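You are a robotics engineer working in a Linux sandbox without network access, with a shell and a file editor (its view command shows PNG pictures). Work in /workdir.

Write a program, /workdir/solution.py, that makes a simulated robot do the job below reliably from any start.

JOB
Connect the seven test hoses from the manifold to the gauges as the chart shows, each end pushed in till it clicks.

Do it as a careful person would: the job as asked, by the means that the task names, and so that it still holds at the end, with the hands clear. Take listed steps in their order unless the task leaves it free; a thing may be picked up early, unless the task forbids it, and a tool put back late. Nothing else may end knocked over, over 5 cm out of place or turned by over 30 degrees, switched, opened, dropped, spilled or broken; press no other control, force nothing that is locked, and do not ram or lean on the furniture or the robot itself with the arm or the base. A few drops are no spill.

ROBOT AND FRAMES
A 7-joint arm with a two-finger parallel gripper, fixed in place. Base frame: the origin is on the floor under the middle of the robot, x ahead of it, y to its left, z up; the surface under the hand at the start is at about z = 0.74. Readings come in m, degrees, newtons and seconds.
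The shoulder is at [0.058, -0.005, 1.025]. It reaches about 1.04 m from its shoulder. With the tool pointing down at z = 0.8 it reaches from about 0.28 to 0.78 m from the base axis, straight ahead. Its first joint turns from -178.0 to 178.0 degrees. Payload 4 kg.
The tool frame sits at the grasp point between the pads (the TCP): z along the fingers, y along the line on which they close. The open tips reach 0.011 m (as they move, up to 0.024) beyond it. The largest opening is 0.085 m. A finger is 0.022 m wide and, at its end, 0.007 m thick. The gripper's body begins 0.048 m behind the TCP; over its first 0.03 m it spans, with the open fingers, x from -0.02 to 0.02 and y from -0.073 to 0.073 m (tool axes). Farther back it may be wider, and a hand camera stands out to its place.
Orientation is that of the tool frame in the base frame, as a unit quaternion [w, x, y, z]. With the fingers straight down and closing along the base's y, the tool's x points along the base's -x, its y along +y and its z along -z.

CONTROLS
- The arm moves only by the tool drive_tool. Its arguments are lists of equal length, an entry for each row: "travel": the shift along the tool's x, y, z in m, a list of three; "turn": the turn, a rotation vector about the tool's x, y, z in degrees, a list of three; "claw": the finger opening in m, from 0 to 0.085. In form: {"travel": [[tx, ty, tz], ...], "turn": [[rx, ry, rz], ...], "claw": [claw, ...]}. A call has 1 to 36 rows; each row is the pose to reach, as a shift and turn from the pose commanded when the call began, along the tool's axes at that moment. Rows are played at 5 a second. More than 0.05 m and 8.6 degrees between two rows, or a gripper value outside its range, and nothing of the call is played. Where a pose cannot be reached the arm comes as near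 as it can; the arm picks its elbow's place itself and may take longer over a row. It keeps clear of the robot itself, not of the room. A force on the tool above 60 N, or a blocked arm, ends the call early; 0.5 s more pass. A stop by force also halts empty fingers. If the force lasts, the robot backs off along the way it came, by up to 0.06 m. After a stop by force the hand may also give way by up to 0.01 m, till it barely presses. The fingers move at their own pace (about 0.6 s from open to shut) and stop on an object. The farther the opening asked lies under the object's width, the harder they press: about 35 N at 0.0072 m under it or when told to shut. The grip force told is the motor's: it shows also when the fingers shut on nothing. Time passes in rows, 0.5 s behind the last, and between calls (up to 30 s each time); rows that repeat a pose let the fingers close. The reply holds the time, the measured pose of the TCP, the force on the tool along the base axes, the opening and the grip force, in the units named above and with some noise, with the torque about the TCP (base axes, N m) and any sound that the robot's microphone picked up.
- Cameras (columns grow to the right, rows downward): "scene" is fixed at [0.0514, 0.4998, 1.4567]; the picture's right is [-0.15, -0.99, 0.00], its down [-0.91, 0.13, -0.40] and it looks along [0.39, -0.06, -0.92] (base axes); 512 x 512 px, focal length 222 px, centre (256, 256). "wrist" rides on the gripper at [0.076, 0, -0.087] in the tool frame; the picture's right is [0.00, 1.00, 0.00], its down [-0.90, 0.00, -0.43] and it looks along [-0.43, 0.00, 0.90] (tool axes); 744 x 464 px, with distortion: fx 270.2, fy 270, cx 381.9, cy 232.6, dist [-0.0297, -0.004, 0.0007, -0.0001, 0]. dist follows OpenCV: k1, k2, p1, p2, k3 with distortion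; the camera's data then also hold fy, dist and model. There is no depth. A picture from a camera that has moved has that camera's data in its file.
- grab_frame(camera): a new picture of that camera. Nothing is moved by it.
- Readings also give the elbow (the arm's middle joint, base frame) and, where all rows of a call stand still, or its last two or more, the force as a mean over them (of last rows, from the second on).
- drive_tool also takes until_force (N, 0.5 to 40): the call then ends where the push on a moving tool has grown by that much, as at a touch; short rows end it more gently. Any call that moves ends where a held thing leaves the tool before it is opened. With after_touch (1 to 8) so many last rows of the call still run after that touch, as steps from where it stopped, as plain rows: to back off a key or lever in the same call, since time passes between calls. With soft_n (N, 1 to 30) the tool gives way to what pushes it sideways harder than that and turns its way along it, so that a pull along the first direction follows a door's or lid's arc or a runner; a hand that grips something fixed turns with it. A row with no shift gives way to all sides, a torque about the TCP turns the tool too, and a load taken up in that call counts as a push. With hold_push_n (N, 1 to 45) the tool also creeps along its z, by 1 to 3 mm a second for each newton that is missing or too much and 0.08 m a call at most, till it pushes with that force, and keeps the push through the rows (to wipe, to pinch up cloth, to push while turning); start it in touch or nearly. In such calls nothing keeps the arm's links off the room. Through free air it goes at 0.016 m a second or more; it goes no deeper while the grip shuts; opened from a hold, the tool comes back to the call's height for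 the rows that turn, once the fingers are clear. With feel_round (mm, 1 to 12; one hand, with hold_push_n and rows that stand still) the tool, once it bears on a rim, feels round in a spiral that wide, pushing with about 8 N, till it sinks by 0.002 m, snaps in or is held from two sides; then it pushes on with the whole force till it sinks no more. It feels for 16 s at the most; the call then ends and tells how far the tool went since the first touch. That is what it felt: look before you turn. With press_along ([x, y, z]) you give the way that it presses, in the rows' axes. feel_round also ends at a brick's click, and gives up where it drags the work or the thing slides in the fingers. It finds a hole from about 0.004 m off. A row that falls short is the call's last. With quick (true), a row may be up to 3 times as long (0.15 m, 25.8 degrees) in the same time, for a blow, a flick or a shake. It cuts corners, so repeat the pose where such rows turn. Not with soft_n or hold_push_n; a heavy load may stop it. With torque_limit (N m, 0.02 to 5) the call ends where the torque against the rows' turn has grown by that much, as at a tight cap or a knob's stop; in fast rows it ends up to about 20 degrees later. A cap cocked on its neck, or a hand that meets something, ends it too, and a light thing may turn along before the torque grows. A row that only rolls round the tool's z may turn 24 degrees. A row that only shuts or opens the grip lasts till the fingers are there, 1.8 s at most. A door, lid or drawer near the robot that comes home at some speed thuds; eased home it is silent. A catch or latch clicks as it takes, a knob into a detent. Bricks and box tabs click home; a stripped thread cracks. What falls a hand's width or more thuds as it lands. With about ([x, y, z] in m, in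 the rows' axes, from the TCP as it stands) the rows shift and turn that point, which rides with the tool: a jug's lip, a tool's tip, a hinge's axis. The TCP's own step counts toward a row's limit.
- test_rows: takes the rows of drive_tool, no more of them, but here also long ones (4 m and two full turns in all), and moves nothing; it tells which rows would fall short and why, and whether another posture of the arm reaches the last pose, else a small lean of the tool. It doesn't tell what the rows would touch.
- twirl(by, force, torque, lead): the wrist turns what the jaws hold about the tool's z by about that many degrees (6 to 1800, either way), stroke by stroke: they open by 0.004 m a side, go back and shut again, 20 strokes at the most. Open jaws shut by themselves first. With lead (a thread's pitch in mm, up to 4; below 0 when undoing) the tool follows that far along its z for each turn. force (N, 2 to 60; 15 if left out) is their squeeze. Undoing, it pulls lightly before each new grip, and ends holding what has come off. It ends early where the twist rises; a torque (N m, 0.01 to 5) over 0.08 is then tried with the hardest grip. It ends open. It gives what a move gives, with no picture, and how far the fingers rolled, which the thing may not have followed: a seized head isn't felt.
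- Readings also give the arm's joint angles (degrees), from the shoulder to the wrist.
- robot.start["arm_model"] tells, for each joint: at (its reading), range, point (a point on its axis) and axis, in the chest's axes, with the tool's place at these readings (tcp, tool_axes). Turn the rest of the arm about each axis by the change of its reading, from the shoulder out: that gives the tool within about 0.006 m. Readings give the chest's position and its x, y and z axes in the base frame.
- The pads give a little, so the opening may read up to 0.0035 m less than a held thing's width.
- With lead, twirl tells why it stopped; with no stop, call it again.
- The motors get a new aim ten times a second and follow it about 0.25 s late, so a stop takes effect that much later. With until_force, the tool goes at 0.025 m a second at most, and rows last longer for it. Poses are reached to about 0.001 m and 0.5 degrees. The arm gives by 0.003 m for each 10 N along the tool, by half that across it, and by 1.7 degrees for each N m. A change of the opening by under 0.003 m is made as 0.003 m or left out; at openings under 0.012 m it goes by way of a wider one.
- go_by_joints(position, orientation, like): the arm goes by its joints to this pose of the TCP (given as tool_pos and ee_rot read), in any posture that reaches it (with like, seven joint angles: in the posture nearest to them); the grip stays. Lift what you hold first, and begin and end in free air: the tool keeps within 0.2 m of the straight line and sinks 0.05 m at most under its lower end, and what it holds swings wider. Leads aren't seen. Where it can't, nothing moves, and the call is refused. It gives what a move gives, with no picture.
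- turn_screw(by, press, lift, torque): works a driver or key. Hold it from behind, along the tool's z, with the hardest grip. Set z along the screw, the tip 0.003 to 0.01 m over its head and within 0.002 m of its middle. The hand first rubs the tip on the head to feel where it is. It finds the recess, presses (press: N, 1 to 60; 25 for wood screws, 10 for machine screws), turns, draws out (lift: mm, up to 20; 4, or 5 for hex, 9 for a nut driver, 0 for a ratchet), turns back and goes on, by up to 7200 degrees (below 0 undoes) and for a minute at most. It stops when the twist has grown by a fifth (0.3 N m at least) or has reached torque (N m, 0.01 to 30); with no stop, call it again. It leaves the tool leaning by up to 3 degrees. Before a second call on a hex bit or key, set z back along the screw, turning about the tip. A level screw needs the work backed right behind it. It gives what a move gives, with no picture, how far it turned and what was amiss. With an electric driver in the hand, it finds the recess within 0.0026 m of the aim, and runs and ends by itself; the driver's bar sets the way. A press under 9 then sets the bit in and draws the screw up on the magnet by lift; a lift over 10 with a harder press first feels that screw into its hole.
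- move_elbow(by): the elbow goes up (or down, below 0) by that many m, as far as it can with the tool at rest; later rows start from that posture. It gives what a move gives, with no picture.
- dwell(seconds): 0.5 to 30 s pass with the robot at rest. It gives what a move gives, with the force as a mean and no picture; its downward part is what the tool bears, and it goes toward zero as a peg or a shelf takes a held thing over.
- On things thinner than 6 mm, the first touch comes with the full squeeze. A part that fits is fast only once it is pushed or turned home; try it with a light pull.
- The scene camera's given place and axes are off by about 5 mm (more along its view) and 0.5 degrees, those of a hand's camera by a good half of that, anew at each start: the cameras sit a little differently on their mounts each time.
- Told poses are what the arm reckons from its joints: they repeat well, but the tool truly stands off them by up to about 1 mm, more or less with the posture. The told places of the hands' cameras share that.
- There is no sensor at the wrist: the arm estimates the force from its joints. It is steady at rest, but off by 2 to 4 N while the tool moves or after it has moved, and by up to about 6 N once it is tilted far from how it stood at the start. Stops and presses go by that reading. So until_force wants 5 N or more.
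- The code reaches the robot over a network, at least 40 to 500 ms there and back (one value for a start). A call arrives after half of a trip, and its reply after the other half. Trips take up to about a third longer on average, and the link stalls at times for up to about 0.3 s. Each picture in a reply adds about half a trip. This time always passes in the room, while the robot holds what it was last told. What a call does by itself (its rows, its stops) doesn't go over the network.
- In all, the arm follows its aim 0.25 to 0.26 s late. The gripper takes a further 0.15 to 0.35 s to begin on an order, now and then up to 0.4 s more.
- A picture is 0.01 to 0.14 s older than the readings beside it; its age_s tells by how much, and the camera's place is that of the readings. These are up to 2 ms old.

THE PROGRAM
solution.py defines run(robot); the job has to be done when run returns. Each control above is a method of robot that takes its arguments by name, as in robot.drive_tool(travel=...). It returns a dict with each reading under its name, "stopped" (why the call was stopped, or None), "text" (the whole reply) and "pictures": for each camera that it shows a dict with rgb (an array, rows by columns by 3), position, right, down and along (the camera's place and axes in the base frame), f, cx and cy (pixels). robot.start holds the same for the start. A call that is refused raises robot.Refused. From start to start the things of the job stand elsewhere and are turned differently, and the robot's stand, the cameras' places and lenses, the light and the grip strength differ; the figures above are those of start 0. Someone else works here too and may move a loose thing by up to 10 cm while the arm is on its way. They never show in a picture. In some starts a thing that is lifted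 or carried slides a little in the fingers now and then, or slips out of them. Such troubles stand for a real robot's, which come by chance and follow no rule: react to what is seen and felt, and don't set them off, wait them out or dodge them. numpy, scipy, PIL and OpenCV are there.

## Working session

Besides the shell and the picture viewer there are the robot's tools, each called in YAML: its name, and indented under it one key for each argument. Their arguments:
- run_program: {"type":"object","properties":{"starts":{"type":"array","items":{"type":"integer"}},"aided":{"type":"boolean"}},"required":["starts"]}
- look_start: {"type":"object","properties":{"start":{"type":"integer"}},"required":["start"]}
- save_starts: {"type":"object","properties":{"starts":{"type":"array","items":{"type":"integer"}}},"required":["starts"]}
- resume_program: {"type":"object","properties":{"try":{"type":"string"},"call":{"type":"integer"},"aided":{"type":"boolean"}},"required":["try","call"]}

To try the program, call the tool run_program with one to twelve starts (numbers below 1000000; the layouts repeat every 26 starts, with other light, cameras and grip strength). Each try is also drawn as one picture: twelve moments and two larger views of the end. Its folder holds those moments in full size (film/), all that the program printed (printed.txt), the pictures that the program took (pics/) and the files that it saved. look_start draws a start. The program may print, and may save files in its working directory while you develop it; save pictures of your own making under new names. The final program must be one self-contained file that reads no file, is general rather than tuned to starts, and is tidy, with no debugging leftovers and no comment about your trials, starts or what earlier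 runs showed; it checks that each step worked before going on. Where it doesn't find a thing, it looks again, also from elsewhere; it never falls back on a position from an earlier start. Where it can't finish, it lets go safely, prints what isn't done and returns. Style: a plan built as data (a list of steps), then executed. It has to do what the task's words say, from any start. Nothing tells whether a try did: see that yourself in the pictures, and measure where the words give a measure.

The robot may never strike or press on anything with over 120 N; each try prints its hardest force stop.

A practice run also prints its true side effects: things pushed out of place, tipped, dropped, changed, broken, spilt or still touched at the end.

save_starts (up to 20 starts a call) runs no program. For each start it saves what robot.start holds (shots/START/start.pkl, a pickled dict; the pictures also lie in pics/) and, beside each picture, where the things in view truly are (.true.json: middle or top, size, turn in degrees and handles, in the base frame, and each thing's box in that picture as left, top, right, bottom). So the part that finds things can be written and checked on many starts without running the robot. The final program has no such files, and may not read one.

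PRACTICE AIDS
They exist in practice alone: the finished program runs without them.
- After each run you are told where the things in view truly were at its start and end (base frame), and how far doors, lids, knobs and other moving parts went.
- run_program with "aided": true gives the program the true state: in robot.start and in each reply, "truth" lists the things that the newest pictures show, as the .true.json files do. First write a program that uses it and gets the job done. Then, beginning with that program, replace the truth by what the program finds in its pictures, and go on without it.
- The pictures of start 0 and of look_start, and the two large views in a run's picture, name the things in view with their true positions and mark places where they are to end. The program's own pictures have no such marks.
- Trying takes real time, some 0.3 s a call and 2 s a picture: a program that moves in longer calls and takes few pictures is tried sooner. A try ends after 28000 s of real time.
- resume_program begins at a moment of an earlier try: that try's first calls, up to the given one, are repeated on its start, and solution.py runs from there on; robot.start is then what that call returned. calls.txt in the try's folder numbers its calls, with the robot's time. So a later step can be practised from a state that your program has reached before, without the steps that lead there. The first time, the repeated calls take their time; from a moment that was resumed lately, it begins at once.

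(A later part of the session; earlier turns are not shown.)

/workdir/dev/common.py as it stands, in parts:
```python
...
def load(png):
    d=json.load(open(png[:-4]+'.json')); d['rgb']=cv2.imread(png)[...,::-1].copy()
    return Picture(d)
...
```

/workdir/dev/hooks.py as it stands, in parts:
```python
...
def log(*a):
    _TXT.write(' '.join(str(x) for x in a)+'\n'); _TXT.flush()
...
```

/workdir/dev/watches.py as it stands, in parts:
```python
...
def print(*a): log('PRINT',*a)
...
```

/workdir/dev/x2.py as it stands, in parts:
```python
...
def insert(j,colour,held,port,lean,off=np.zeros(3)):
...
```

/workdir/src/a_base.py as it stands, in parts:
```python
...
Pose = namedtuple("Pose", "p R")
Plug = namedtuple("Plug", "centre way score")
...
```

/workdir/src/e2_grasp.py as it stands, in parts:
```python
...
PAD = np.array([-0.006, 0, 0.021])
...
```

```bash
cd /workdir && cat dev/hooks.py dev/watches.py dev/full.py dev/t_sq.py lg.sh mk.sh; python3 dev/t_sq.py 030 | head -80
```

```text
# ---- development hooks (not part of the final program)
import pickle as _pk, time as _tm, traceback as _tb
np.set_printoptions(suppress=True,linewidth=170,precision=4)
LOG=[]; _TXT=open('log.txt','w'); CALLS=[0]; JOB=[None]; STEP=[0]
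def log(*a):
    _TXT.write(' '.join(str(x) for x in a)+'\n'); _TXT.flush()
def plain(x):
    if isinstance(x,Picture): return ('pic',getattr(x,'index',None))
    if isinstance(x,Bench): return ('bench',x.origin[0],x.origin[1],x.yaw)
    if isinstance(x,(tuple,list)): return [plain(y) for y in x]
    if isinstance(x,dict): return {k:plain(v) for k,v in x.items()}
    if isinstance(x,np.ndarray): return x.copy()
    return x if x is None or isinstance(x,(int,float,str,set,np.generic)) else str(type(x))
def rec(kind,**k):
    LOG.append(dict(kind=kind,call=CALLS[0],**plain(k)))
def dump(): _pk.dump(LOG,open('log.pkl','wb'))
class Counted:
    def __init__(s,r): s._r=r; s.start=r.start; s.Refused=r.Refused; s.truth=None; s.time=0
    def __getattr__(s,n):
        f=getattr(s._r,n)
        def g(**k):
            CALLS[0]+=1
            try: r=f(**k)
            except s._r.Refused as e:
                log(CALLS[0],n,'REFUSED',str(e)[:300]); raise
            if r.get('truth'): s.truth=r['truth']
            if 'joint angles' in r:
                s.time=r['time']
                extra=[l for l in r['text'].splitlines() if l.startswith('heard') or 'reach' in l or 'short' in l]
                like=('like',[int(a) for a in k['like']]) if 'like' in k and np.abs(np.array(k['like'])-r['joint angles']).max()>12 else ''
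                odd=(r['stopped'] and 'until_force' not in k) or extra
                log(('!' if odd else '')+str(CALLS[0]),n[:5],r['time'],len(k.get('travel',[])),'q',[int(a) for a in r['joint angles']],LL(np.array(r['tool_pos'])),'F',r.get('mean force',r['wrist_force']),'o',r['opening'],r['grip_force'],r['stopped'] or '',extra or '',like)
                LOG.append(dict(kind='move',call=CALLS[0],n=n,time=r['time'],q=r['joint angles'],pose=tuple(read_pose(r)),F=r.get('mean force',r['wrist_force']),o=r['opening'],truth=[(t['name'],t['centre'],t.get('tilt')) for t in r.get('truth') or [] if 'hose' in t['name']]))
            return r
        return g
def LB(p): return '(%.0f %.0f %.0f)'%tuple(np.array(p)*1000)
def LL(p):
    j=JOB[0]
    return '(%.1f %.1f %.1f)'%tuple(j.mover.room.bench.local(p)*1000) if j and j.mover.room else str(p)
def PL(pl):
    b=JOB[0].mover.room.bench; w=pl.way@b.axes
    return '%s az%.0f el%.0f s%.2f'%(LL(pl.centre),np.degrees(np.arctan2(w[1],w[0])),np.degrees(np.arcsin(w[2])),pl.score)
def HH(h): return '%s pitch %.1f yaw %.1f %.2f'%((h.centre*1000).round(1),np.degrees(np.arctan2(h.way[0],h.way[2])),np.degrees(h.way[1]),h.score)
def TT(colour,near=None,r=0.08):
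    j=JOB[0]; near=j.arm.pose.p if near is None else near
    T=[t for t in (j.arm.robot.truth or []) if t['name']==f'{colour} hose plug']
    return ' '.join('T%s tilt %s'%(LL(np.array(t['centre'])),t.get('tilt')) for t in T if np.linalg.norm(t['centre']-near)<r)
_look=Arm.look
def _look2(self,camera='wrist'):
    p=_look(self,camera); p.index=CALLS[0]
    rec('pic',index=p.index,camera=camera,tool=p.tool,opening=self.opening,mount=self.mount.copy(),balance=self.balance.copy(),truth=getattr(self.robot,'truth',None),pose=self.pose)
    log(CALLS[0],'PIC',camera)
    return p
Arm.look=_look2
def state(j):
    a=j.arm; room=j.mover.room
    return dict(step=STEP[0],mount=a.mount,balance=a.balance,eyes=np.array(a.eyes),eye=a.eye,aim=a.aim,claw=a.claw,clicks=a.clicks,
      reply={k:v for k,v in a.reply.items() if k not in('pictures','truth')},bench=room and room.bench,hoses=room and room.hoses,seated=room and room.seated,colour=j.hand.colour,held=j.hand.held,along=j.hand.along,curl=j.hand.curl,far_part=j.hand.far_part,squints=list(j.hand.squints),pops=a.pops,
      extra={k:v for k,v in vars(j).items() if isinstance(v,(int,float,list,dict,set,str))})
def un_hose(h): return Hose(h[0],h[1],[Plug(*p) for p in h[2]])
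def restore(j,s):
    a=j.arm; a.mount,a.balance,a.eyes,a.eye,a.aim,a.claw,a.clicks=s['mount'],s['balance'],list(s['eyes']),Pose(*s['eye']),Pose(*s['aim']),s['claw'],s['clicks']
    a.reply=s['reply']; room=j.mover.room=Room(Bench(*s['bench'][1:]))
    room.hoses={c:un_hose(h) for c,h in s['hoses'].items()}; room.seated=dict(s['seated'])
    j.hand.along=s.get('along'); j.hand.curl=s.get('curl',0); j.hand.far_part=s.get('far_part') and un_hose(s['far_part']); j.hand.squints=list(s.get('squints',[0.0])); a.pops=s.get('pops',0); j.hand.colour=s['colour']; j.hand.held=s['held'] and Plug(*s['held']); vars(j).update(s['extra'])
def watch(name,owner=None,say=None,keep=False,before=None):
    f=getattr(owner,name) if owner else globals()[name]
    def g(*a,**k):
        b=a[1:] if owner else a
        if keep: rec('state',at=name,args=b,state=state(JOB[0]))
        if before: log('>',CALLS[0],name,before(*a,**k))
        t=_tm.process_time()
        try: r=f(*a,**k)
        except Setback as e:
            log('<',CALLS[0],name,'SETBACK',e); raise
        t=_tm.process_time()-t
        rec(name,args=b,kw=k,result=r,cpu=t)
        if say: log('<',CALLS[0],name,'%.1fs'%t,say(r,*a,**k))
        return r
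    setattr(owner,name,g) if owner else globals().__setitem__(name,g)
def GG(c): return 'none' if c.handle is None else 'cost %.1f %s tilt %.0f roll %.0f depth %.1f claw %.0f flip %d'%(c.cost,PL(c.handle),np.degrees(c.grasp.tilt),np.degrees(c.grasp.roll),c.grasp.depth*1000,c.grasp.claw*1000,c.grasp.flip)
def HO(h): return 'none' if not h else 'r%.2f '%(rating(h) if h.seen is not None else 0)+' | '.join(PL(p) for p in h.plugs)
def AZ(v):
    w=v@JOB[0].mover.room.bench.axes; return '%.0f'%np.degrees(np.arctan2(w[1],w[0]))
watch('find_hose'); watch('calibrate',say=lambda r,*a:str(r[1]*1000)); watch('follow_hose'); watch('free_ends',Finder,lambda r,s,P,c,p:' || '.join('%.2f sn%.2f %s'%(end_rating(h,s.room.ferrule(p)),h.seen.mean(),' '.join(PL(q) for q in h.plugs)) for h in r))
watch('fit_held',say=lambda r,*a:HH(r)+' from '+HH(a[1])+' '+TH(a[0].tool)+' M'+LL(in_base(r,a[0].tool).centre))
def TH(P=None):
    j=JOB[0]; P=P or j.arm.pose
    T=[t for t in (j.arm.robot.truth or []) if t['name']==f'{j.hand.colour} hose plug' and np.linalg.norm(t['centre']-P.p)<0.05]
    return ' '.join('T%s tilt %s tool%s'%(LL(np.array(t['centre'])),t.get('tilt'),(P.R.T@(t['centre']-P.p)*1000).round(1)) for t in T)
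watch('survey',Finder,lambda r,*a:''.join('\n     %s %s'%(c,HO(h)) for c,h in r.items()))
watch('locate',Finder,lambda r,s,c:'%s %d pics %s %s'%(c,len(r),HO(s.room.hoses[c]),TT(c,r=9)),keep=True)
watch('plug_grasp',Handler,lambda r,*a:GG(r),keep=True); watch('hose_grasp',Handler,lambda r,*a:GG(r)+' along %s'%r.along)
watch('pick',Handler,lambda r,s,*a:'o %.4f curl %.1f '%(s.arm.opening,s.curl)+HH(s.held)+' '+TH(),keep=True)
watch('resting_place',Handler,lambda r,s,*a:PL(r))
watch('square',Handler,lambda r,s:'o %.4f '%s.arm.opening+HH(s.held)+' '+TH(),keep=True)
watch('lay_down',Handler,keep=True); watch('comb',Handler,keep=True); watch('combing_line',Handler,lambda r,s:LL(r[0].p)+LL(r[0].p+r[1]))
watch('approach',Plugger,lambda r,s,*a:PORTS[r[0]]+' lean '+AZ(r[1])+(' land '+LB(r[2]) if r[2] is not None else ''),keep=True)
watch('port_shift',Plugger,lambda r,s,p,k,l:'%.1f %.1f n%d'%(r@l*1000,r@np.cross(UP,l)*1000,len(s.squints)))
watch('enter',Plugger,lambda r,s,p,l:'depth %.1f '%(s.depth(p)*1000)+HH(s.held)+' '+TH(),keep=True); watch('sweep',Plugger,lambda *a:'')
watch('push',Plugger,lambda r,s,p,*a:'%s depth %.1f '%(r,s.depth(p)*1000)+TT(s.colour))
watch('carry',Handler,before=lambda s,stops,*a:' '.join(LB(t.place)+'h'*t.hanging for t in stops)); watch('connections',Job,lambda r,s:str({c:s.room.hindering(c) for c in CHART if s.room.hindering(c)})+' '+' '.join(t.title.split()[-2] for t in r[::3]))
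watch('seat',Plugger,keep=True); watch('leave',Plugger,keep=True); watch('recover',Job,lambda *a:'',keep=True)
_perform=Job.perform
def _perform2(self,step):
    rec('state',at='step',args=[step.title],state=state(self)); dump()
    log('=====',CALLS[0],'t=%.0f'%self.arm.robot.time,step.title)
    ok=_perform(self,step); STEP[0]+=1
    if not ok: log('===== FAILED',step.title)
    return ok
Job.perform=_perform2
_init=Job.__init__
def _init2(self,robot):
    _init(self,robot); JOB[0]=self
Job.__init__=_init2
def print(*a): log('PRINT',*a)
def revive(robot,name,call,at=None):
    import glob,builtins
    d=f'/workdir/runs/{name}'
    L=_pk.load(open(d+'/log.pkl','rb')); s=[e for e in L if e['kind']=='state' and e['call']==call and at in(None,e['at'])][0]
    st,sight=[e for e in L if e['kind']=='origin'][0]['data']
    c=Counted(robot); c.start=st
    j=Job.__new__(Job); mv=Arm.move; lk=Arm.look
    Arm.move=lambda *a,**k:None
    def fake_look(self,*a):
        p=Picture(st['pictures']['wrist']); p.tool=read_pose(st); p.hide_fingers(READY); return p
    Arm.look=fake_look; j.__init__(c); Arm.move=mv; Arm.look=lk
    restore(j,s['state']); CALLS[0]=call; STEP[0]=s['state']['step']; c.time=s['state']['reply']['time']
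    LOG.append(dict(kind='origin',call=call,data=(st,None)))
    return j,s
def guarded(f):
    import builtins
    try: f()
    except Exception:
        log(_tb.format_exc()); builtins.print('EXC',_tb.format_exc().splitlines()[-1])
    finally:
        j=JOB[0]
        if j and j.mover.room: rec('state',at='end',args=[],state=state(j)); builtins.print('seated',len(j.mover.room.seated),'t',j.arm.robot.time,'calls',CALLS[0])
        dump()
def origin(robot):
    st={k:v for k,v in robot.start.items() if k!='truth'}; st['pictures']={'wrist':st['pictures']['wrist']}
    LOG.append(dict(kind='origin',call=0,data=(st,None)))
class Enough(Exception): pass
_p3=Job.perform
def _perform3(self,step):
    if STEP[0]>=globals().get('LIMIT',99) or self.arm.robot.time>globals().get('TMAX',9999): raise Enough()
    ok=_p3(self,step)
    if not ok and globals().get('STOP',0): raise Enough()
    return ok
Job.perform=_perform3
_run=run
def run(robot):
    origin(robot)
    def go():
        try: _run(Counted(robot))
        except Enough: pass
    guarded(go)
import sys,glob; sys.path.insert(0,'/workdir/dev')
from common import *
for name in sys.argv[1:]:
  for d in sorted(glob.glob(f'/workdir/runs/{name}*')):
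    L=pickle.load(open(d+'/log.pkl','rb')); M={e['call']:e for e in L if e['kind']=='move'}
    for i,e in enumerate(L):
        if e['kind']=='state' and e['at']=='square':
            s=e['state']; held=Plug(*s['held']); col=s['colour']; anch=col in s['seated'].values()
            end=[f for f in L[i+1:] if f['kind']=='square' or f['kind']=='state'][0]
            out=[]
            for c in [e['call']]+list(range(max(end['call']-4,e['call']+1),end['call']+1)):
                m=M[c]; P=Pose(*m['pose']); T=[t for t in m['truth'] if t[0]==col+' hose plug' and np.linalg.norm(t[1]-P.p)<0.04]
                t=''
                if T:
                    k=min(T,key=lambda t:np.linalg.norm(t[1]-P.p-P.R@PAD)); q=P.R.T@(k[1]-P.p)*1000; t='(%.0f,%.0f|%s)'%(q[0],q[2],k[2])
                out.append('%.1f%s%+.0fN'%(m['o']*1000,t,m['F'][2]))
            print(d.split('start')[-1],e['call'],col[:3],'A' if anch else '-','t%.0f'%(90-np.degrees(np.arctan2(held.way[0],held.way[2]))),'ok' if end['kind']=='square' else 'NO',' '.join(out))
#!/bin/bash
# lg.sh RUN from to [width] [all]
d=/workdir/runs/$1; [ -d $d ] || d=$(ls -d /workdir/runs/$1*|tail -1)
f="PIC|^[0-9]+ (drive|go_by|dwell)"; [ -n "$5" ] && f="PIC"
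awk -v a=${2:-0} -v b=${3:-99999} '{s=$0; sub(/^[^0-9]*/,"",s); if ($0!~/^PRINT|^  |FAILED/) n=s+0; if(n>=a&&n<=b) print}' $d/log.txt | grep -vE "$f" | cut -c1-${4:-190}
#!/bin/bash
cd /workdir; if [ -z "$1" ]; then cat src/*.py > solution.py; else (cat src/*.py dev/hooks.py dev/watches.py; echo "$2"; cat dev/$1.py) > solution.py; fi; python3 -m py_compile solution.py
1 42 whi - t56 ok 17.2(-5,22|90)+2N 17.2(-6,22|90)+2N 17.2(-5,22|90)+5N 17.2(-5,21|90)+4N 17.2(-4,21|90)+1N
1 165 whi A t45 NO 15.1(-5,21|57)-0N 15.1(-4,21|90)+5N 14.1+1N 14.1+1N 0.0+1N 0.0-0N
1 187 whi A t45 NO 17.2(-4,21|71)+0N 17.2(-4,21|91)+2N 15.5+2N 15.5+1N 0.0+1N 0.0+1N
1 223 whi A t56 ok 17.2(-5,22|79)-3N 17.2(-6,22|90)+2N 18.5(-0,25|82)-1N 18.1(0,25|84)-1N 17.2(1,27|87)-1N 14.7(-0,28|88)-3N
10 42 whi - t56 NO 17.3(-5,21|89)+1N 17.3(-6,21|90)+3N 16.3(1,29|90)+1N 16.1(2,30|90)-0N 9.2(6,35|90)+0N 9.2(6,35|90)-2N
10 78 whi - t20 NO 15.6(-7,24|76)+1N 15.6(-7,24|76)-0N 15.6(-7,24|93)+1N 15.6(-6,24|93)+2N 17.3(-4,23|77)+2N 14.9(-4,21|92)-1N
10 105 whi - t56 ok 17.3(-5,21|74)+1N 17.3(-5,21|90)+0N 17.3(-2,21|76)-1N 17.3(-2,19|78)+0N 17.3(-2,19|80)-1N 17.3(-2,20|80)-3N
10 156 whi A t20 ok 16.8(-7,23|90)+2N 16.8(-7,22|90)+4N 17.3(-7,22|90)+3N 15.6(-4,19|90)+2N 14.9(-4,19|90)+3N 14.9(-4,20|90)+1N
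10 200 bla - t35 ok 17.3+1N 17.3+3N 17.3+2N 17.3+1N 17.3+1N 17.3-1N
10 247 bla A t20 ok 17.3+1N 17.3+4N 16.1+2N 16.3-0N 15.1-1N 15.1-2N
11 42 red - t56 ok 17.3(-7,21|90)+4N 17.3(-7,21|90)+4N 17.3(-6,20|90)+6N 17.3(-6,20|90)+5N 17.3(-5,19|90)+2N
11 100 red A t45 ok 14.9(-5,20|45)+2N 14.9(-6,21|89)+7N 14.9(-10,13|87)+4N 14.9(-10,12|94)+3N 14.9(-10,12|94)+3N 14.9(-10,12|94)+1N
11 174 red A t10 NO 15.7(-9,24|70)+3N 15.7(-8,24|87)+1N 14.0(-27,20|83)+1N 14.0(-20,-8|76)-0N 0.0(-21,-9|77)-1N 0.0-3N
11 211 red A t0 ok 15.1(-6,20|65)+4N 15.1(-7,20|88)+3N 14.9(-2,16|66)+2N 14.9(1,13|89)-2N 14.9(1,13|88)-2N 14.9(2,12|88)-3N
11 282 red A t45 ok 17.3(-6,21|90)+2N 17.3(-6,21|90)+3N 17.3(-5,20|90)+1N 17.3(-5,19|93)+1N 17.3(-5,19|92)+3N 17.3(-5,20|92)-3N
13 42 bla - t45 NO 16.8+1N 16.8+5N 16.3+1N 16.0+4N 15.6+4N 9.2+1N
13 72 bla - t56 ok 17.2+1N 17.2+4N 17.2+3N 17.2+1N 17.2+1N 17.2-0N
13 128 bla A t57 ok 16.8-1N 16.3-1N 15.6-0N 14.8-0N 14.8-2N
13 173 whi - t45 ok 17.2(-7,21|90)-0N 17.2(-6,21|90)-0N 17.2(-6,21|90)+5N 17.2(-6,21|90)+5N 17.2(-5,20|89)+1N
13 220 whi A t45 ok 16.8(-5,21|69)+0N 16.8(-6,22|90)+0N 15.6(0,25|85)-0N 15.1(-0,25|93)+1N 15.1(0,25|92)+2N 15.1(0,25|92)-2N
16 42 whi - t56 ok 17.1(-7,22|90)-4N 17.1(-7,22|90)-4N 17.1(-6,22|90)-0N 17.1(-6,22|90)-1N 17.1(-6,21|90)-4N
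16 88 whi A t35 ok 17.1(-6,21|90)+1N 17.1(-6,21|90)+2N 18.0(-0,23|90)+0N 17.7(-2,25|90)+3N 17.7(-2,25|90)+3N 17.7(-2,25|90)-2N
16 134 bla - t56 ok 17.1-3N 17.1+1N 17.1-2N 17.1+1N 17.1+0N 17.1-3N
16 213 bla A t56 NO 16.8+2N 14.8-0N 13.9-1N 13.9+1N 0.0+1N 0.0-2N
16 233 bla A t45 NO 15.1-1N 15.1+1N 13.9-0N 13.9-1N 0.0-1N 0.0+0N
16 275 bla A t45 ok 17.1-2N 17.1-2N 17.1+0N 17.1+0N 17.1-4N
19 42 whi - t56 ok 17.2(-6,23|90)+2N 17.2(-6,23|90)+2N 17.2(-5,22|90)+6N 17.2(-6,21|90)+5N 17.2(-5,22|90)-1N
19 108 whi A t35 NO 17.2(-5,22|90)+1N 17.2(-5,22|90)+4N 16.0+2N 16.0+3N 3.6+3N 3.6-2N
19 127 whi A t45 ok 17.2(-6,22|90)+0N 17.2(-6,22|90)+4N 17.2(-0,25|90)+2N 17.2(-1,26|96)+1N 17.2(-1,26|96)+3N 17.2(-1,26|95)-2N
19 174 bla - t20 ok 17.2+1N 17.2+2N 17.2+1N 17.2+3N 17.2+4N 17.2+0N
19 230 bla A t45 ok 17.2+1N 17.2+3N 18.4+1N 18.0+2N 17.2+3N 15.1-0N
3 42 yel - t56 ok 17.3(-7,21|90)+1N 17.3(-7,21|90)+1N 17.3(-7,21|90)+4N 17.3(-7,21|90)+4N 17.3(-6,21|90)+0N
3 93 yel A t35 ok 15.3(-6,21|64)+2N 15.3(-6,21|90)+6N 15.0(-2,19|67)+1N 15.0(-2,19|89)-0N 15.0(-2,20|88)-0N 15.0(-2,19|88)-2N
3 145 bla - t0 ok 17.3+1N 17.3+0N 17.3+0N 17.3+1N 17.3+3N 17.3-1N
3 234 bla A t45 ok 17.3-1N 17.3-2N 17.3+0N 17.3+2N 17.3-2N
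4 42 yel - t10 NO 15.6(-6,24|90)+2N 15.6(-6,24|90)+1N 15.3(-1,26|90)+1N 15.3(-2,31|90)+4N 9.2(1,35|90)+4N 9.2(1,35|90)-1N
4 72 yel - t0 ok 17.3(-8,21|94)+1N 17.3(-7,21|95)+2N 17.3(-9,21|91)+1N 16.0(-6,14|97)+3N 15.0(-7,14|96)+3N 15.0(-7,14|96)+0N
4 226 yel A t56 ok 17.3(-5,22|90)+0N 17.3(-6,21|90)+0N 18.0(-4,23|90)-0N 17.7(-3,23|90)+3N 17.7(-4,24|90)+3N 17.7(-3,23|90)-2N
5 42 bla - t35 ok 17.3+2N 17.3+3N 17.3+1N 17.3+2N 17.3+2N 17.3-2N
5 90 bla A t45 ok 17.5+4N 18.4+3N 18.0+6N 17.5+7N 17.5+1N
5 116 bla A t20 NO 17.3+1N 17.3-1N 17.3+2N 17.3+2N 14.9+2N 15.6+0N
5 151 bla A t10 NO 15.6+3N 15.6-0N 15.6+0N 14.4-1N 14.9+4N 0.0+5N
5 168 bla A t10 NO 16.1+2N 16.1+2N 15.6+1N 16.8+12N 16.3+11N 0.0+2N
5 186 bla A t0 ok 17.3+3N 17.3+4N 16.3+3N 16.1+2N 14.9+4N 14.9-0N
5 277 bla A t10 ok 15.6+2N 15.6+1N 16.8+1N 16.8+10N 16.8+10N 15.6-0N
7 42 whi - t56 ok 17.2(-6,21|90)-0N 17.2(-6,21|90)-1N 17.2(-5,20|90)+2N 17.2(-5,21|90)+2N 17.2(-5,20|90)-2N
7 97 whi A t-10 ok 17.2(-6,21|88)+0N 17.2(-5,21|94)+1N 15.9(-7,20|87)+1N 15.9(-6,16|90)+1N 14.9(-5,16|90)+0N 14.9(-6,17|90)-3N
7 145 bla - t56 ok 17.2-0N 17.2+4N 18.0+2N 18.0+3N 18.0+3N 17.6-2N
7 228 bla A t35 ok 17.2(-6,22|90)-1N 17.2(-7,21|90)+1N 17.2(-5,21|90)+1N 17.2(-5,21|90)+1N 17.2(-5,21|90)+2N 17.2(-5,21|90)-3N
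8 42 bla - t56 NO 17.1+1N 17.1+2N 17.9+2N 17.9+3N 9.1+5N 9.1+0N
8 72 bla - t56 ok 17.1+1N 17.1+0N 25.8+2N 17.1+2N 17.1-2N
8 120 bla A t10 NO 17.1+0N 17.1+0N 17.1+1N 17.1+0N 6.8-3N
8 137 bla A t10 NO 15.6+2N 15.2-1N 16.3+14N 10.6+18N 0.4-1N
8 171 bla A t10 ok 17.1-1N 17.1+2N 17.1+1N 17.1-0N 17.1-1N 17.1-2N
9 42 whi - t56 ok 17.0(-5,21|90)-5N 17.0(-6,21|90)+0N 17.0(-7,17|90)-1N 17.0(-6,17|90)-3N 17.0(-6,17|90)-4N 17.0(-7,17|90)-7N
9 91 whi A t45 ok 17.0(-5,22|85)+2N 17.0(-6,21|91)+1N 17.7(5,28|73)+0N 17.7(5,28|85)+2N 15.2(5,29|83)+2N 15.2(5,30|83)-4N
9 233 whi A t56 ok 17.0(-6,21|71)+4N 17.0(-5,20|91)+6N 17.0(-6,16|78)+4N 17.0(-5,16|77)+6N 17.0(-5,16|79)+6N 17.0(-6,16|78)+1N
9 286 bla - t56 ok 17.0-4N 17.0-1N 17.0-2N 17.0-2N 17.0-4N 17.0-6N
```

```bash
cd /workdir && for a in "030_start8 72 80" "030_start10 42 50" "030_start1 42 48" "030_start9 91 100" "030_start16 88 96" "030_start4 42 50"; do echo "--- $a"; ./lg.sh $a 170 1 | sed 's/q \[[^]]*\]//'; done
```

```text
--- 030_start8 72 80
72 drive 182.9 2  (234.1 47.6 24.6) F [-1.95, 0.86, 0.51] o 0.0171 37.5   
< 72 pick 0.3s o 0.0171 curl 0.2 [-5.5  0.2 20.3] pitch 33.7 yaw 0.1 0.69 
< 72 resting_place 0.3s (223.9 56.8 7.5) az139 el0 s1.00
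73 drive 185.0 2  (234.0 47.4 24.3) F [-1.95, 0.9, 0.2] o 0.0171 2.6   
74 drive 188.7 8  (234.2 47.2 22.5) F [-2.3, 1.3, 2.3] o 0.0258 0.1   
75 drive 190.4 2  (234.7 47.1 22.8) F [-1.77, 1.01, 1.96] o 0.0171 37.6   
76 drive 191.7 2  (234.2 46.8 61.9) F [-1.0, 1.8, -2.3] o 0.0171 37.6   
< 76 square 0.3s o 0.0171 [-4.5  0.3 20.6] pitch 34.1 yaw 0.1 1.00 
< 76 approach 0.1s G lean 170 land (315 126 42)
> 76 carry (223 56 202) (250 56 35)h (315 126 25)h (315 126 -20)h (207 50 205)
77 go_by 194.6 0  (232.3 61.0 221.3) F [-0.5, 1.6, -0.3] o 0.0171 37.5   
78 go_by 197.3 0  (178.9 87.3 366.8) F [-0.9, -0.7, -1.3] o 0.0171 37.5   
79 go_by 200.2 0  (240.3 146.5 335.1) F [-1.2, -1.7, -1.1] o 0.0171 37.9   
80 dwell 203.7 0  (240.4 146.2 335.4) F [-1.27, -1.72, -1.06] o 0.0171 37.5   
--- 030_start10 42 50
42 drive 115.3 2  (252.7 -48.8 23.9) F [-0.53, -0.25, 1.35] o 0.0173 35.6   
< 42 pick 0.3s o 0.0173 curl 0.7 [-5.7 -0.1 20.2] pitch 34.3 yaw -0.4 0.73 T(238.6 -49.2 8.0) tilt 89 tool[-5.1  0.2 20.7]
< 42 resting_place 0.3s (289.8 -78.7 7.5) az-178 el0 s1.00
43 drive 116.7 2  (252.5 -49.6 59.1) F [0.3, 0.7, -2.7] o 0.0173 35.5   
44 go_by 117.9 0  (302.9 -77.7 53.4) F [0.3, 0.7, 1.4] o 0.0173 35.8   
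45 drive 120.2 8  (303.4 -77.6 23.7) F [-0.4, 0.3, 3.0] o 0.0173 35.6   
46 drive 121.8 2  (303.0 -78.0 22.8) F [0.04, -0.15, 1.32] o 0.0163 0.7   
47 drive 124.1 8  (303.9 -77.8 22.7) F [0.8, 0.2, -0.4] o 0.0161 0.2   
48 drive 126.1 2  (303.9 -77.7 22.8) F [0.41, 0.28, 0.32] o 0.0092 13.1   
49 drive 127.2 2  (303.3 -78.5 62.2) F [0.3, -0.6, -2.2] o 0.0092 12.9   
< 49 square SETBACK the plug slipped out of the fingers
PRINT plug in one end of the white hose: the plug slipped out of the fingers
50 drive 128.3 2  (304.0 -78.5 102.3) F [-1.4, 0.3, -1.3] o 0.0092 13.4   
< 50 resting_place 0.4s (231.6 -79.4 7.5) az-148 el0 s1.00
> 50 carry (290 -79 202) (290 -79 35)h (375 -8 35)h (460 63 25)h (460 63 -20)h (323 -22 163)
--- 030_start1 42 48
42 drive 107.0 2  (262.8 -129.2 23.9) F [2.6, 1.02, 1.77] o 0.0172 34.8   
< 42 pick 0.3s o 0.0172 curl 0.6 [-5.6 -0.7 20.5] pitch 33.9 yaw -0.1 0.71 T(247.8 -126.5 7.0) tilt 90 tool[-5.5  0.7 22.1]
< 42 resting_place 0.3s (249.1 -128.1 7.5) az172 el0 s1.00
43 drive 109.0 2  (262.8 -129.3 23.9) F [2.55, 1.06, 1.77] o 0.0172 2.9   
44 drive 111.2 8  (262.8 -129.2 23.1) F [2.1, 0.3, 4.6] o 0.0172 3.2   
45 drive 112.7 2  (262.8 -129.4 22.8) F [2.61, 0.92, 3.98] o 0.0172 28.6   
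46 drive 113.8 2  (263.1 -129.9 61.9) F [1.1, 0.2, 1.0] o 0.0172 28.1   
< 46 square 0.3s o 0.0172 [-4.9 -0.5 20. ] pitch 34.2 yaw 0.1 1.00 T(248.6 -127.2 47.0) tilt 90 tool[-4.   0.8 20.6]
< 46 approach 0.1s E lean -30 land (-146 -110 42)
> 46 carry (249 -129 202) (249 -80 35)h (118 -90 35)h (-14 -100 35)h (-146 -110 25)h (-146 -110 -20)h (-31 -44 205)
47 go_by 117.5 0  (262.5 -127.6 217.3) F [1.5, -0.5, 0.2] o 0.0172 28.0   
48 go_by 121.4 0  (267.8 -1.9 376.0) F [1.2, 0.3, 0.3] o 0.0172 28.5   
--- 030_start9 91 100
91 drive 201.4 2  (-121.2 -144.6 29.4) F [-1.72, 3.1, 2.22] o 0.017 39.9   
< 91 pick 0.3s o 0.0170 curl 1.0 [-6.1  0.8 21.3] pitch 45.2 yaw 0.1 0.71 T(-126.2 -152.6 9.0) tilt 85 tool[-5.1  0.4 21.9]
< 91 resting_place 0.4s (-125.9 -115.0 7.5) az-150 el0 s1.00
92 drive 202.8 2  (-121.2 -144.9 64.2) F [-2.3, 3.0, -0.8] o 0.017 40.1   
93 go_by 204.5 0  (-116.4 -110.6 57.0) F [-3.5, 2.0, -2.3] o 0.017 40.0   
94 drive 207.0 8  (-116.7 -110.1 27.0) F [-1.7, 1.4, 0.9] o 0.017 39.6 stopped in row 8: the force on the tool changed by as much as was 
95 drive 208.5 2  (-116.7 -110.1 27.1) F [-1.52, 1.37, 0.34] o 0.0177 5.2   
96 drive 210.7 8  (-113.9 -107.9 23.4) F [-2.0, 0.5, 1.7] o 0.0177 5.2   
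97 drive 212.1 2  (-113.5 -108.8 22.9) F [-1.8, 1.48, 1.96] o 0.0152 39.5   
98 drive 213.1 2  (-113.5 -107.5 62.6) F [-0.1, 2.7, -4.5] o 0.0152 39.1   
< 98 square 0.4s o 0.0152 [-4.8  0.7 20. ] pitch 34.4 yaw -0.1 1.00 T(-136.8 -122.2 50.0) tilt 83 tool[ 5.  -1.1 29.8]
< 98 approach 0.1s INLET lean -30
> 98 carry (-92 -114 160) (-23 -114 260) (45 -20 295) (103 84 275) (135 130 200)
99 go_by 216.9 0  (-78.3 -105.4 173.8) F [-1.4, 1.8, -5.2] o 0.0152 39.3   
100 go_by 220.6 0  (-7.7 -109.8 272.5) F [-2.4, -0.1, -5.0] o 0.0152 39.5   
--- 030_start16 88 96
88 drive 184.6 2  (232.0 -48.7 28.1) F [0.17, 1.7, 1.21] o 0.0171 38.1   
< 88 pick 0.3s o 0.0171 curl 0.6 [-5.9 -0.5 20.7] pitch 54.8 yaw 0.1 0.68 T(237.2 -53.4 7.0) tilt 90 tool[-6.4 -0.3 21.3]
< 88 resting_place 0.3s (246.7 -88.5 7.5) az-16 el0 s1.00
89 drive 185.9 2  (232.6 -48.7 63.5) F [-0.2, 0.7, 1.0] o 0.0171 37.6   
90 go_by 187.9 0  (239.1 -87.2 57.5) F [0.1, 1.8, -0.2] o 0.0171 37.6   
91 drive 190.1 8  (239.9 -87.0 28.0) F [-0.1, 1.0, 1.6] o 0.0171 38.2   
92 drive 191.6 2  (239.3 -86.3 27.2) F [0.78, 0.87, 0.41] o 0.018 6.1   
93 drive 193.7 8  (232.6 -84.7 23.5) F [1.8, 1.6, 2.9] o 0.0177 4.7   
94 drive 195.1 2  (232.7 -84.6 23.4) F [1.65, 1.5, 3.49] o 0.0177 30.9   
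95 drive 196.1 2  (233.0 -84.9 62.4) F [0.3, 1.8, -1.8] o 0.0177 31.0   
< 95 square 0.3s o 0.0177 [-5.  -0.1 20.9] pitch 33.8 yaw -0.2 1.00 T(252.0 -90.9 47.0) tilt 90 tool[-1.7  0.4 25.1]
< 95 approach 0.1s INLET lean -30
> 95 carry (207 -89 160) (126 -89 260) (45 -20 295) (103 84 275) (135 130 200)
96 go_by 197.8 0  (191.9 -91.4 177.3) F [1.1, 2.1, -2.6] o 0.0177 30.9   
--- 030_start4 42 50
42 drive 122.4 2  (238.0 173.3 33.0) F [-0.55, 3.44, 2.23] o 0.0156 41.1   
< 42 pick 0.3s o 0.0156 curl 0.7 [-6.7  0.4 20.6] pitch 79.9 yaw -0.3 0.81 T(239.9 174.2 8.0) tilt 90 tool[-6.4  0.1 24.3] T(224.3 209.6 7.0) tilt 90 tool[-6.5 38.8 25.2]
< 42 resting_place 0.3s (240.6 174.8 7.5) az159 el0 s1.00
43 drive 124.0 2  (238.4 172.3 64.9) F [2.9, -2.1, 1.6] o 0.0156 41.9   
44 go_by 127.1 0  (237.2 175.9 58.7) F [2.3, 1.1, -0.4] o 0.0156 41.8   
45 drive 129.9 8  (237.8 176.1 33.1) F [0.9, 0.9, 1.3] o 0.0156 41.9 stopped in row 8: the force on the tool changed by as much as was asked
46 drive 131.7 2  (237.7 176.0 33.2) F [1.1, 1.05, 0.9] o 0.0153 1.5   
47 drive 135.5 14  (255.3 170.4 26.0) F [1.4, 1.1, 3.7] o 0.0153 2.5   
48 drive 141.6 2  (254.1 170.1 25.7) F [0.21, 1.42, 3.84] o 0.0092 18.9   
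49 drive 142.9 2  (253.4 169.4 62.8) F [-0.8, 1.2, -1.0] o 0.0092 19.1   
< 49 square SETBACK the plug slipped out of the fingers
PRINT plug in one end of the yellow hose: the plug slipped out of the fingers
50 drive 144.2 2  (254.3 169.5 102.9) F [1.3, 1.2, -0.6] o 0.0092 19.2   
< 50 resting_place 0.2s (240.8 174.1 7.5) az144 el0 s1.00
> 50 carry (241 174 202) (250 174 35)h (354 94 35)h (457 15 25)h (457 15 -20)h (327 110 163)
```

```bash
cd /workdir && cat > dev/t_pk.py <<'EOF'
import sys,glob; sys.path.insert(0,'/workdir/dev')
from common import *
for name in sys.argv[1:]:
  for d in sorted(glob.glob(f'/workdir/runs/{name}*')):
    L=pickle.load(open(d+'/log.pkl','rb')); M={e['call']:e for e in L if e['kind']=='move'}
    for i,e in enumerate(L):
        if e['kind']=='state' and e['at']=='square':
            s=e['state']; held=Plug(*s['held']); col=s['colour']; anch=col in s['seated'].values()
            end=[f for f in L[i+1:] if f['kind']=='square' or f['kind']=='state'][0]
            out=[]
            for c in range(e['call'],max(end['call']-3,e['call']+1)):
                if c not in M: continue
                m=M[c]; P=Pose(*m['pose']); T=[t for t in m['truth'] if t[0]==col+' hose plug' and np.linalg.norm(t[1]-P.p)<0.04]
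                if T:
                    k=min(T,key=lambda t:np.linalg.norm(t[1]-P.p-P.R@PAD)); q=(P.R.T@(k[1]-P.p)-held.centre)*1000
                    mt=np.degrees(np.arccos(-(P.R@held.way)[2]))
                    out.append('(%.0f,%.0f|%.0f%+.0f)'%(q[0],q[2],mt,k[2]-mt))
            if out: print(d.split('start')[-1],e['call'],col[:3],'A' if anch else '-','t%.0f'%(90-np.degrees(np.arctan2(held.way[0],held.way[2]))),' '.join(out[:3]+out[3:][-2:]))
EOF
export OMP_NUM_THREADS=1; python3 dev/t_pk.py 030; ls runs | grep 029; ./lg.sh 029 0 9999 200 | tail -40
```

```text
1 42 whi - t56 (0,2|90+0)
1 165 whi A t45 (-0,-0|58-1) (-0,-0|58-1) (-0,0|90-0) (1,-0|90-0)
1 187 whi A t45 (1,1|70+1) (0,0|70+1) (1,0|90+1) (2,1|90+1)
1 223 whi A t56 (0,1|79-0) (-0,1|79-0) (-0,1|90-0) (-1,1|90-0)
10 42 whi - t56 (1,0|90-1) (0,0|90-1) (0,1|90-1) (0,1|90-0)
10 78 whi - t20 (0,2|72+4) (0,1|72+4)
10 105 whi - t56 (1,-1|74-0) (1,0|74-0) (1,0|90+0) (1,-0|90+0)
10 156 whi A t20 (-1,1|90-0) (-1,0|90-0) (-1,-0|90-0) (-1,0|90-0)
11 42 red - t56 (-1,-0|90+0)
11 100 red A t45 (0,-0|46-1) (-0,-0|46-1) (-0,-0|90-2) (0,-0|90-2) (0,0|90-1)
11 174 red A t10 (-3,3|73-3) (-2,3|73-3) (-2,3|90-3) (-2,3|90-3)
11 211 red A t0 (1,-1|67-2) (0,-1|67-1) (0,-2|90-2) (-0,-1|90-2)
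11 282 red A t45 (-0,1|90-0) (0,1|90+0) (-0,-0|90-0) (1,1|90+0) (0,1|90+0)
13 173 whi - t45 (-0,1|90+0)
13 220 whi A t45 (0,1|69-0) (-0,1|69-0) (1,1|90-0) (0,1|90-0)
16 42 whi - t56 (-0,1|90+0)
16 88 whi A t35 (-1,1|90-0) (-0,-0|90-0) (-0,-0|90+0) (-0,1|90+0)
19 42 whi - t56 (-0,1|90+0)
19 108 whi A t35 (-0,1|90+0) (-0,0|90+0) (0,1|90-0) (-0,0|90-0) (-0,1|90-0)
19 127 whi A t45 (-1,0|90+0) (-0,0|90+0) (0,-0|90+0) (-0,1|90+0)
3 42 yel - t56 (-1,-1|90-0)
3 93 yel A t35 (0,-1|65-1) (0,-1|65-1) (0,-1|90-1) (-0,-1|90-0)
4 42 yel - t10 (0,4|90+0) (0,3|90-0) (0,3|90+0) (0,4|90+0)
4 72 yel - t0 (0,-0|90+4) (1,-1|90+4) (1,-0|90+5) (1,-0|90+5)
4 226 yel A t56 (1,1|90+0) (0,1|90+0) (1,1|90-0) (1,1|90+0) (1,0|90-0)
7 42 whi - t56 (-0,1|90+0)
7 97 whi A t-10 (-0,1|84+4) (-1,0|84+4) (-0,-0|90+4) (0,1|90+4)
7 228 bla A t35 (-0,0|90+0) (-0,0|90+0) (0,-0|90-0) (-1,-0|90-0)
9 42 whi - t56 (0,-0|90+0) (-0,0|90+0) (-0,1|90+0) (-1,0|90-0)
9 91 whi A t45 (1,1|83+2) (1,0|83+1) (-0,1|90+1) (1,-0|90+1)
9 233 whi A t56 (0,1|70+1) (0,-0|71+1) (1,-0|90+1) (1,-0|90+1)
029_start0
SHOW cage back hand tilt 0.2 corner (168.5 -89.9 5.4) plug (163.4 -89.5 7.0) tilt 90 in tool [-5.9  0.5 22.8] pitch 89.8 o 0.0218 g 0.0 F [ 0.  -1.9  1. ]
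< 129 fit_held 0.2s [-6.8 -0.6 23.7] pitch 87.6 yaw 0.2 0.78 from [-5.9  0.5 22.8] pitch 89.8 yaw 0.0 1.00 T(163.4 -89.5 7.0) tilt 90 T(164.1 -49.2 7.0) tilt 90 M(164.0 -89.9 6.3)
SHOW regrip t0=0 light 0.002 hand tilt 0.1 corner (166.9 -88.9 4.2) plug (163.4 -89.5 7.0) tilt 90 in tool [-7.4 -0.5 21.6] pitch 89.9 o 0.0173 g 34.7 F [-1.58 -2.08  0.47]
SHOW laid hand tilt 0.1 corner (168.6 -89.3 4.5) plug (164.8 -89.5 8.0) tilt 90 in tool [-7.2 -0.1 20.9] pitch 89.9 o 0.0173 g 34.4 F [ 0.2 -0.3 -0.8]
SHOW light hand tilt 0.2 corner (168.6 -89.4 4.5) plug (164.8 -89.5 7.0) tilt 90 in tool [-7.1  0.  21.9] pitch 89.8 o 0.0173 g 13.2 F [ 0.29 -0.25 -0.33]
SHOW pivot hand tilt 18.4 corner (168.0 -88.8 4.0) plug (165.5 -88.8 8.0) tilt 94 in tool [-7.4  0.1 21.4] pitch 75.6 o 0.0173 g 7.1 F [-0.3 -1.1  1.4]
SHOW pivot hand tilt 37.2 corner (166.2 -89.7 1.7) plug (164.8 -89.5 8.0) tilt 90 in tool [-6.1  0.2 20.3] pitch 52.8 o 0.0173 g 6.8 F [0.6 0.  2.4]
SHOW pivot hand tilt 55.9 corner (163.2 -89.7 1.3) plug (164.8 -89.5 8.0) tilt 93 in tool [-6.3  0.1 19.3] pitch 37.1 o 0.0173 g 6.9 F [-0.1 -0.8  2.7]
SHOW shut hand tilt 55.9 corner (163.3 -89.6 1.0) plug (164.8 -89.5 8.0) tilt 92 in tool [-6.   0.  19.3] pitch 36.1 o 0.0173 g 34.6 F [-0.19 -0.71  3.22]
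< 140 fit_held 0.3s [-6.  -0.1 19.1] pitch 37.6 yaw -0.4 0.67 from [-6.   0.  19.3] pitch 36.1 yaw 0.0 1.00 T(164.8 -89.5 8.0) tilt 92 T(164.1 -49.2 7.0) tilt 90 M(164.8 -89.5 8.1)
SHOW lifted hand tilt 55.9 corner (163.6 -89.9 20.3) plug (164.8 -89.5 27.0) tilt 92 in tool [-6.1  0.3 19.7] pitch 36.1 o 0.0173 g 34.6 F [0.4 1.1 0.6]
< 142 fit_held 0.3s [-6.  -0.1 19.1] pitch 35.6 yaw -0.5 0.72 from [-6.1  0.3 19.7] pitch 36.1 yaw 0.0 1.00 T(164.8 -89.5 27.0) tilt 92 T(164.1 -49.2 7.0) tilt 90 M(164.8 -89.9 27.2)
SHOW cage hand tilt 55.9 corner (163.6 -89.8 0.8) plug (164.8 -89.5 7.0) tilt 90 in tool [-6.6  0.2 19.9] pitch 34.1 o 0.0218 g 0.1 F [-0.86 -0.31  1.59]
< 145 fit_held 0.3s [-6.2 -0.1 19.7] pitch 32.4 yaw -0.9 0.65 from [-6.6  0.2 19.9] pitch 34.1 yaw 0.0 1.00 T(164.8 -89.5 7.0) tilt 90 T(164.1 -49.2 7.0) tilt 90 M(164.2 -89.8 7.4)
SHOW cage back hand tilt 35.3 corner (168.2 -89.0 3.3) plug (164.8 -89.5 7.0) tilt 90 in tool [-6.  -0.4 23.4] pitch 54.7 o 0.0218 g 0.1 F [ 0.1  0.8 -1.9]
< 147 fit_held 0.3s [-5.4 -0.5 24.1] pitch 48.9 yaw -0.6 0.69 from [-6.  -0.4 23.4] pitch 54.7 yaw 0.0 1.00 T(164.8 -89.5 7.0) tilt 90 T(164.1 -49.2 7.0) tilt 90 M(163.8 -89.8 6.9)
SHOW regrip t0=35 light 0.001 hand tilt 35.0 corner (168.2 -89.8 3.0) plug (164.8 -89.5 8.0) tilt 90 in tool [-5.4  0.4 22.2] pitch 55.0 o 0.0173 g 34.7 F [ 0.22 -0.15  0.73]
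SHOW laid hand tilt 35.0 corner (168.7 -89.4 2.7) plug (164.8 -89.5 8.0) tilt 90 in tool [-4.7 -0.  22.3] pitch 55.0 o 0.0173 g 34.9 F [ 0.4 -0.3 -0.7]
SHOW light hand tilt 35.0 corner (168.8 -89.3 2.8) plug (164.8 -89.5 7.0) tilt 90 in tool [-5.3 -0.1 23.3] pitch 55.0 o 0.0173 g 1.1 F [ 0.41 -0.38 -0.53]
SHOW pivot hand tilt 41.9 corner (168.3 -89.5 2.0) plug (164.8 -89.5 8.0) tilt 90 in tool [-4.4  0.1 22.3] pitch 48.1 o 0.0173 g 1.1 F [-0.5  1.7  0.8]
SHOW pivot hand tilt 48.9 corner (167.8 -89.3 1.4) plug (165.5 -88.8 7.0) tilt 90 in tool [-5.3  0.6 22.4] pitch 41.1 o 0.0173 g 1.2 F [-0.3 -0.9  0.3]
SHOW pivot hand tilt 56.0 corner (167.1 -89.5 1.2) plug (164.8 -89.5 8.0) tilt 91 in tool [-4.1  0.1 22.5] pitch 35.0 o 0.0173 g 1.1 F [-1.2 -0.1  1. ]
SHOW shut hand tilt 56.0 corner (166.9 -89.6 1.2) plug (164.8 -89.5 8.0) tilt 91 in tool [-4.2  0.2 22.4] pitch 35.0 o 0.0173 g 33.7 F [-1.19  0.    1.11]
< 158 fit_held 0.3s [-4.8 -0.2 22.3] pitch 37.7 yaw 0.2 0.61 from [-4.2  0.2 22.4] pitch 35.0 yaw 0.0 1.00 T(164.8 -89.5 8.0) tilt 91 T(164.1 -49.2 7.0) tilt 90 M(165.1 -89.8 7.3)
SHOW lifted hand tilt 56.0 corner (166.9 -89.8 20.9) plug (164.8 -89.5 28.0) tilt 91 in tool [-4.   0.4 22.2] pitch 35.0 o 0.0173 g 33.5 F [0.1 1.3 1.4]
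< 160 fit_held 0.3s [-4.4  0.2 22. ] pitch 34.7 yaw -0.8 0.68 from [-4.   0.4 22.2] pitch 35.0 yaw 0.0 1.00 T(164.8 -89.5 28.0) tilt 91 T(164.1 -49.2 7.0) tilt 90 M(164.9 -89.5 27.7)
SHOW cage hand tilt 56.0 corner (166.5 -89.8 0.7) plug (164.8 -89.5 7.0) tilt 90 in tool [-4.9  0.3 22.3] pitch 34.0 o 0.0218 g 0.1 F [2.4  0.49 1.01]
< 163 fit_held 0.3s [-4.2  0.1 23.1] pitch 31.3 yaw 0.4 0.66 from [-4.9  0.3 22.3] pitch 34.0 yaw 0.0 1.00 T(164.8 -89.5 7.0) tilt 90 T(164.1 -49.2 7.0) tilt 90 M(163.6 -89.5 7.3)
SHOW cage back hand tilt 19.9 corner (169.9 -89.5 4.0) plug (164.8 -89.5 7.0) tilt 90 in tool [-5.1  0.2 23.3] pitch 70.1 o 0.0218 g 0.1 F [-1.1 -0.4  1.7]
< 165 fit_held 0.2s [-5.2  0.1 23.7] pitch 69.6 yaw 0.2 0.65 from [-5.1  0.2 23.3] pitch 70.1 yaw 0.0 1.00 T(164.8 -89.5 7.0) tilt 90 T(164.1 -49.2 7.0) tilt 90 M(164.5 -89.6 6.5)
SHOW regrip t0=20 light 0.001 hand tilt 19.8 corner (170.0 -89.7 3.8) plug (164.8 -89.5 7.0) tilt 90 in tool [-5.1  0.4 23.2] pitch 70.2 o 0.0173 g 35.1 F [-1.16 -0.19  1.61]
SHOW laid hand tilt 20.0 corner (169.2 -89.1 3.6) plug (164.1 -88.8 7.0) tilt 90 in tool [-5.   0.5 23. ] pitch 70.0 o 0.0173 g 34.9 F [-1.1  0.2  2.9]
SHOW light hand tilt 20.0 corner (169.3 -89.2 3.5) plug (164.1 -88.8 7.0) tilt 90 in tool [-4.9  0.6 22.9] pitch 70.0 o 0.0173 g 2.7 F [-1.08  0.41  1.84]
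SHOW pivot hand tilt 32.1 corner (168.3 -89.2 2.6) plug (164.1 -88.8 7.0) tilt 90 in tool [-5.   0.6 22.9] pitch 57.9 o 0.0173 g 3.3 F [-0.4  1.2  3.8]
SHOW pivot hand tilt 43.9 corner (167.3 -89.8 1.1) plug (164.1 -90.2 8.0) tilt 90 in tool [-3.9 -0.3 21.6] pitch 46.1 o 0.0173 g 2.9 F [0.2 1.5 1.6]
SHOW pivot hand tilt 55.9 corner (166.4 -89.6 1.0) plug (164.8 -89.5 8.0) tilt 91 in tool [-4.3  0.2 21.8] pitch 35.1 o 0.0173 g 3.4 F [ 0.3  0.5 -0.6]
SHOW shut hand tilt 55.9 corner (166.2 -89.6 1.1) plug (163.4 -89.5 8.0) tilt 91 in tool [-3.7  0.2 22.9] pitch 35.1 o 0.0173 g 28.1 F [ 0.43  0.58 -0.37]
< 176 fit_held 0.3s [-4.6  0.1 22.2] pitch 38.0 yaw -0.8 0.63 from [-3.7  0.2 22.9] pitch 35.1 yaw 0.0 1.00 T(163.4 -89.5 8.0) tilt 91 T(164.1 -49.2 7.0) tilt 90 M(164.3 -89.7 7.3)
SHOW lifted hand tilt 55.9 corner (165.7 -90.1 20.7) plug (164.1 -90.2 28.0) tilt 91 in tool [-4.1 -0.1 21.6] pitch 35.1 o 0.0173 g 28.0 F [-0.7  0.   0.3]
< 178 fit_held 0.3s [-4.   0.1 21.7] pitch 34.8 yaw -0.8 0.69 from [-4.1 -0.1 21.6] pitch 35.1 yaw 0.0 1.00 T(164.1 -90.2 28.0) tilt 91 T(164.1 -49.2 7.0) tilt 90 M(163.9 -90.1 27.8)
```

```bash
cd /workdir && grep -h -E "SETBACK|REFUSED|^!" runs/030_start*/log.txt | grep -v snap | sed -E 's/^[<!] ?[0-9]+ //' | cut -c1-60 | sort | uniq -c | sort -rn | head -30; grep -E "REFUSED" runs/030_start*/log.txt | cut -c1-330; grep -E "^!" runs/030_start*/log.txt | grep -v snap | cut -c1-330
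```

```text
     10 square SETBACK the plug slipped out of the fingers
      6 square SETBACK the hand was stopped or fell short
      3 pick SETBACK the fingers did not get hold of the white hose
      2 carry SETBACK the arm found no way to a pose
      1 seat SETBACK the plug sticks at the mouth of port RETURN
      1 seat SETBACK the plug sticks at the mouth of port RELIEF
      1 seat SETBACK the plug did not stay in port RELIEF
      1 pick SETBACK the fingers did not get hold of the yellow hose
      1 lay_down SETBACK a hose slipped out of the fingers
      1 go_by 515.2 0 q [56, 6, -3, 136, 115, 28, -82] (59.1 -105.0 
      1 enter SETBACK the plug did not find port INLET
      1 drive 368.2 2 q [-5, 53, -20, 134, 10, -57, 20] (292.1 60.2 
      1 drive 338.4 2 q [30, 67, 56, 126, -8, -20, -66] (335.5 -1.0 
      1 drive 331.7 2 q [23, 57, 1, 126, -1, -60, -2] (288.4 110.6 2
      1 drive 296.1 2 q [31, 67, 57, 126, -6, -19, -69] (332.9 -6.2 
      1 drive 250.3 14 q [46, 49, 14, 96, 33, 31, -104] (262.1 79.8 
      1 drive 198.0 14 q [-10, 62, -7, 84, -24, 76, 155] (282.8 -86.
      1 comb SETBACK the arm found no way to a pose
      1 carry SETBACK a hose slipped out of the fingers
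      1 96 go_by_joints REFUSED it found no way there; nothing moved
      1 154 go_by_joints REFUSED it found no way there; nothing move
runs/030_start1/log.txt:154 go_by_joints REFUSED it found no way there; nothing moved
runs/030_start5/log.txt:96 go_by_joints REFUSED it found no way there; nothing moved
runs/030_start10/log.txt:!83 drive 198.0 14 q [-10, 62, -7, 84, -24, 76, 155] (282.8 -86.0 25.5) F [-1.5, -0.6, -1.3] o 0.0149 3.2 stopped in row 12: the held thing left the tool; the commanded pose is now the measured one  
runs/030_start11/log.txt:!266 go_by 515.2 0 q [56, 6, -3, 136, 115, 28, -82] (59.1 -105.0 276.4) F [2.0, 0.9, 2.2] o 0.03 0.1  ['heard: thud'] 
runs/030_start5/log.txt:!121 drive 250.3 14 q [46, 49, 14, 96, 33, 31, -104] (262.1 79.8 28.1) F [-2.6, 2.7, 0.4] o 0.0156 0.8 stopped in row 4: the held thing left the tool; the commanded pose is now the measured one  
runs/030_start5/log.txt:!157 drive 331.7 2 q [23, 57, 1, 126, -1, -60, -2] (288.4 110.6 22.9) F [-0.1, 1.77, 4.98] o 0.0 23.6 stopped in row 2: the held thing left the tool; the commanded pose is now the measured one  
runs/030_start5/log.txt:!175 drive 368.2 2 q [-5, 53, -20, 134, 10, -57, 20] (292.1 60.2 62.9) F [-0.9, 1.1, 2.4] o 0.0 20.9 stopped in row 2: the held thing left the tool; the commanded pose is now the measured one  
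runs/030_start8/log.txt:!124 drive 296.1 2 q [31, 67, 57, 126, -6, -19, -69] (332.9 -6.2 63.1) F [-1.9, -1.9, -2.7] o 0.0068 1.7 stopped in row 2: the held thing left the tool; the commanded pose is now the measured one  
runs/030_start8/log.txt:!141 drive 338.4 2 q [30, 67, 56, 126, -8, -20, -66] (335.5 -1.0 62.7) F [-2.4, -1.2, -1.0] o 0.0004 0.2 stopped in row 2: the held thing left the tool; the commanded pose is now the measured one  
```

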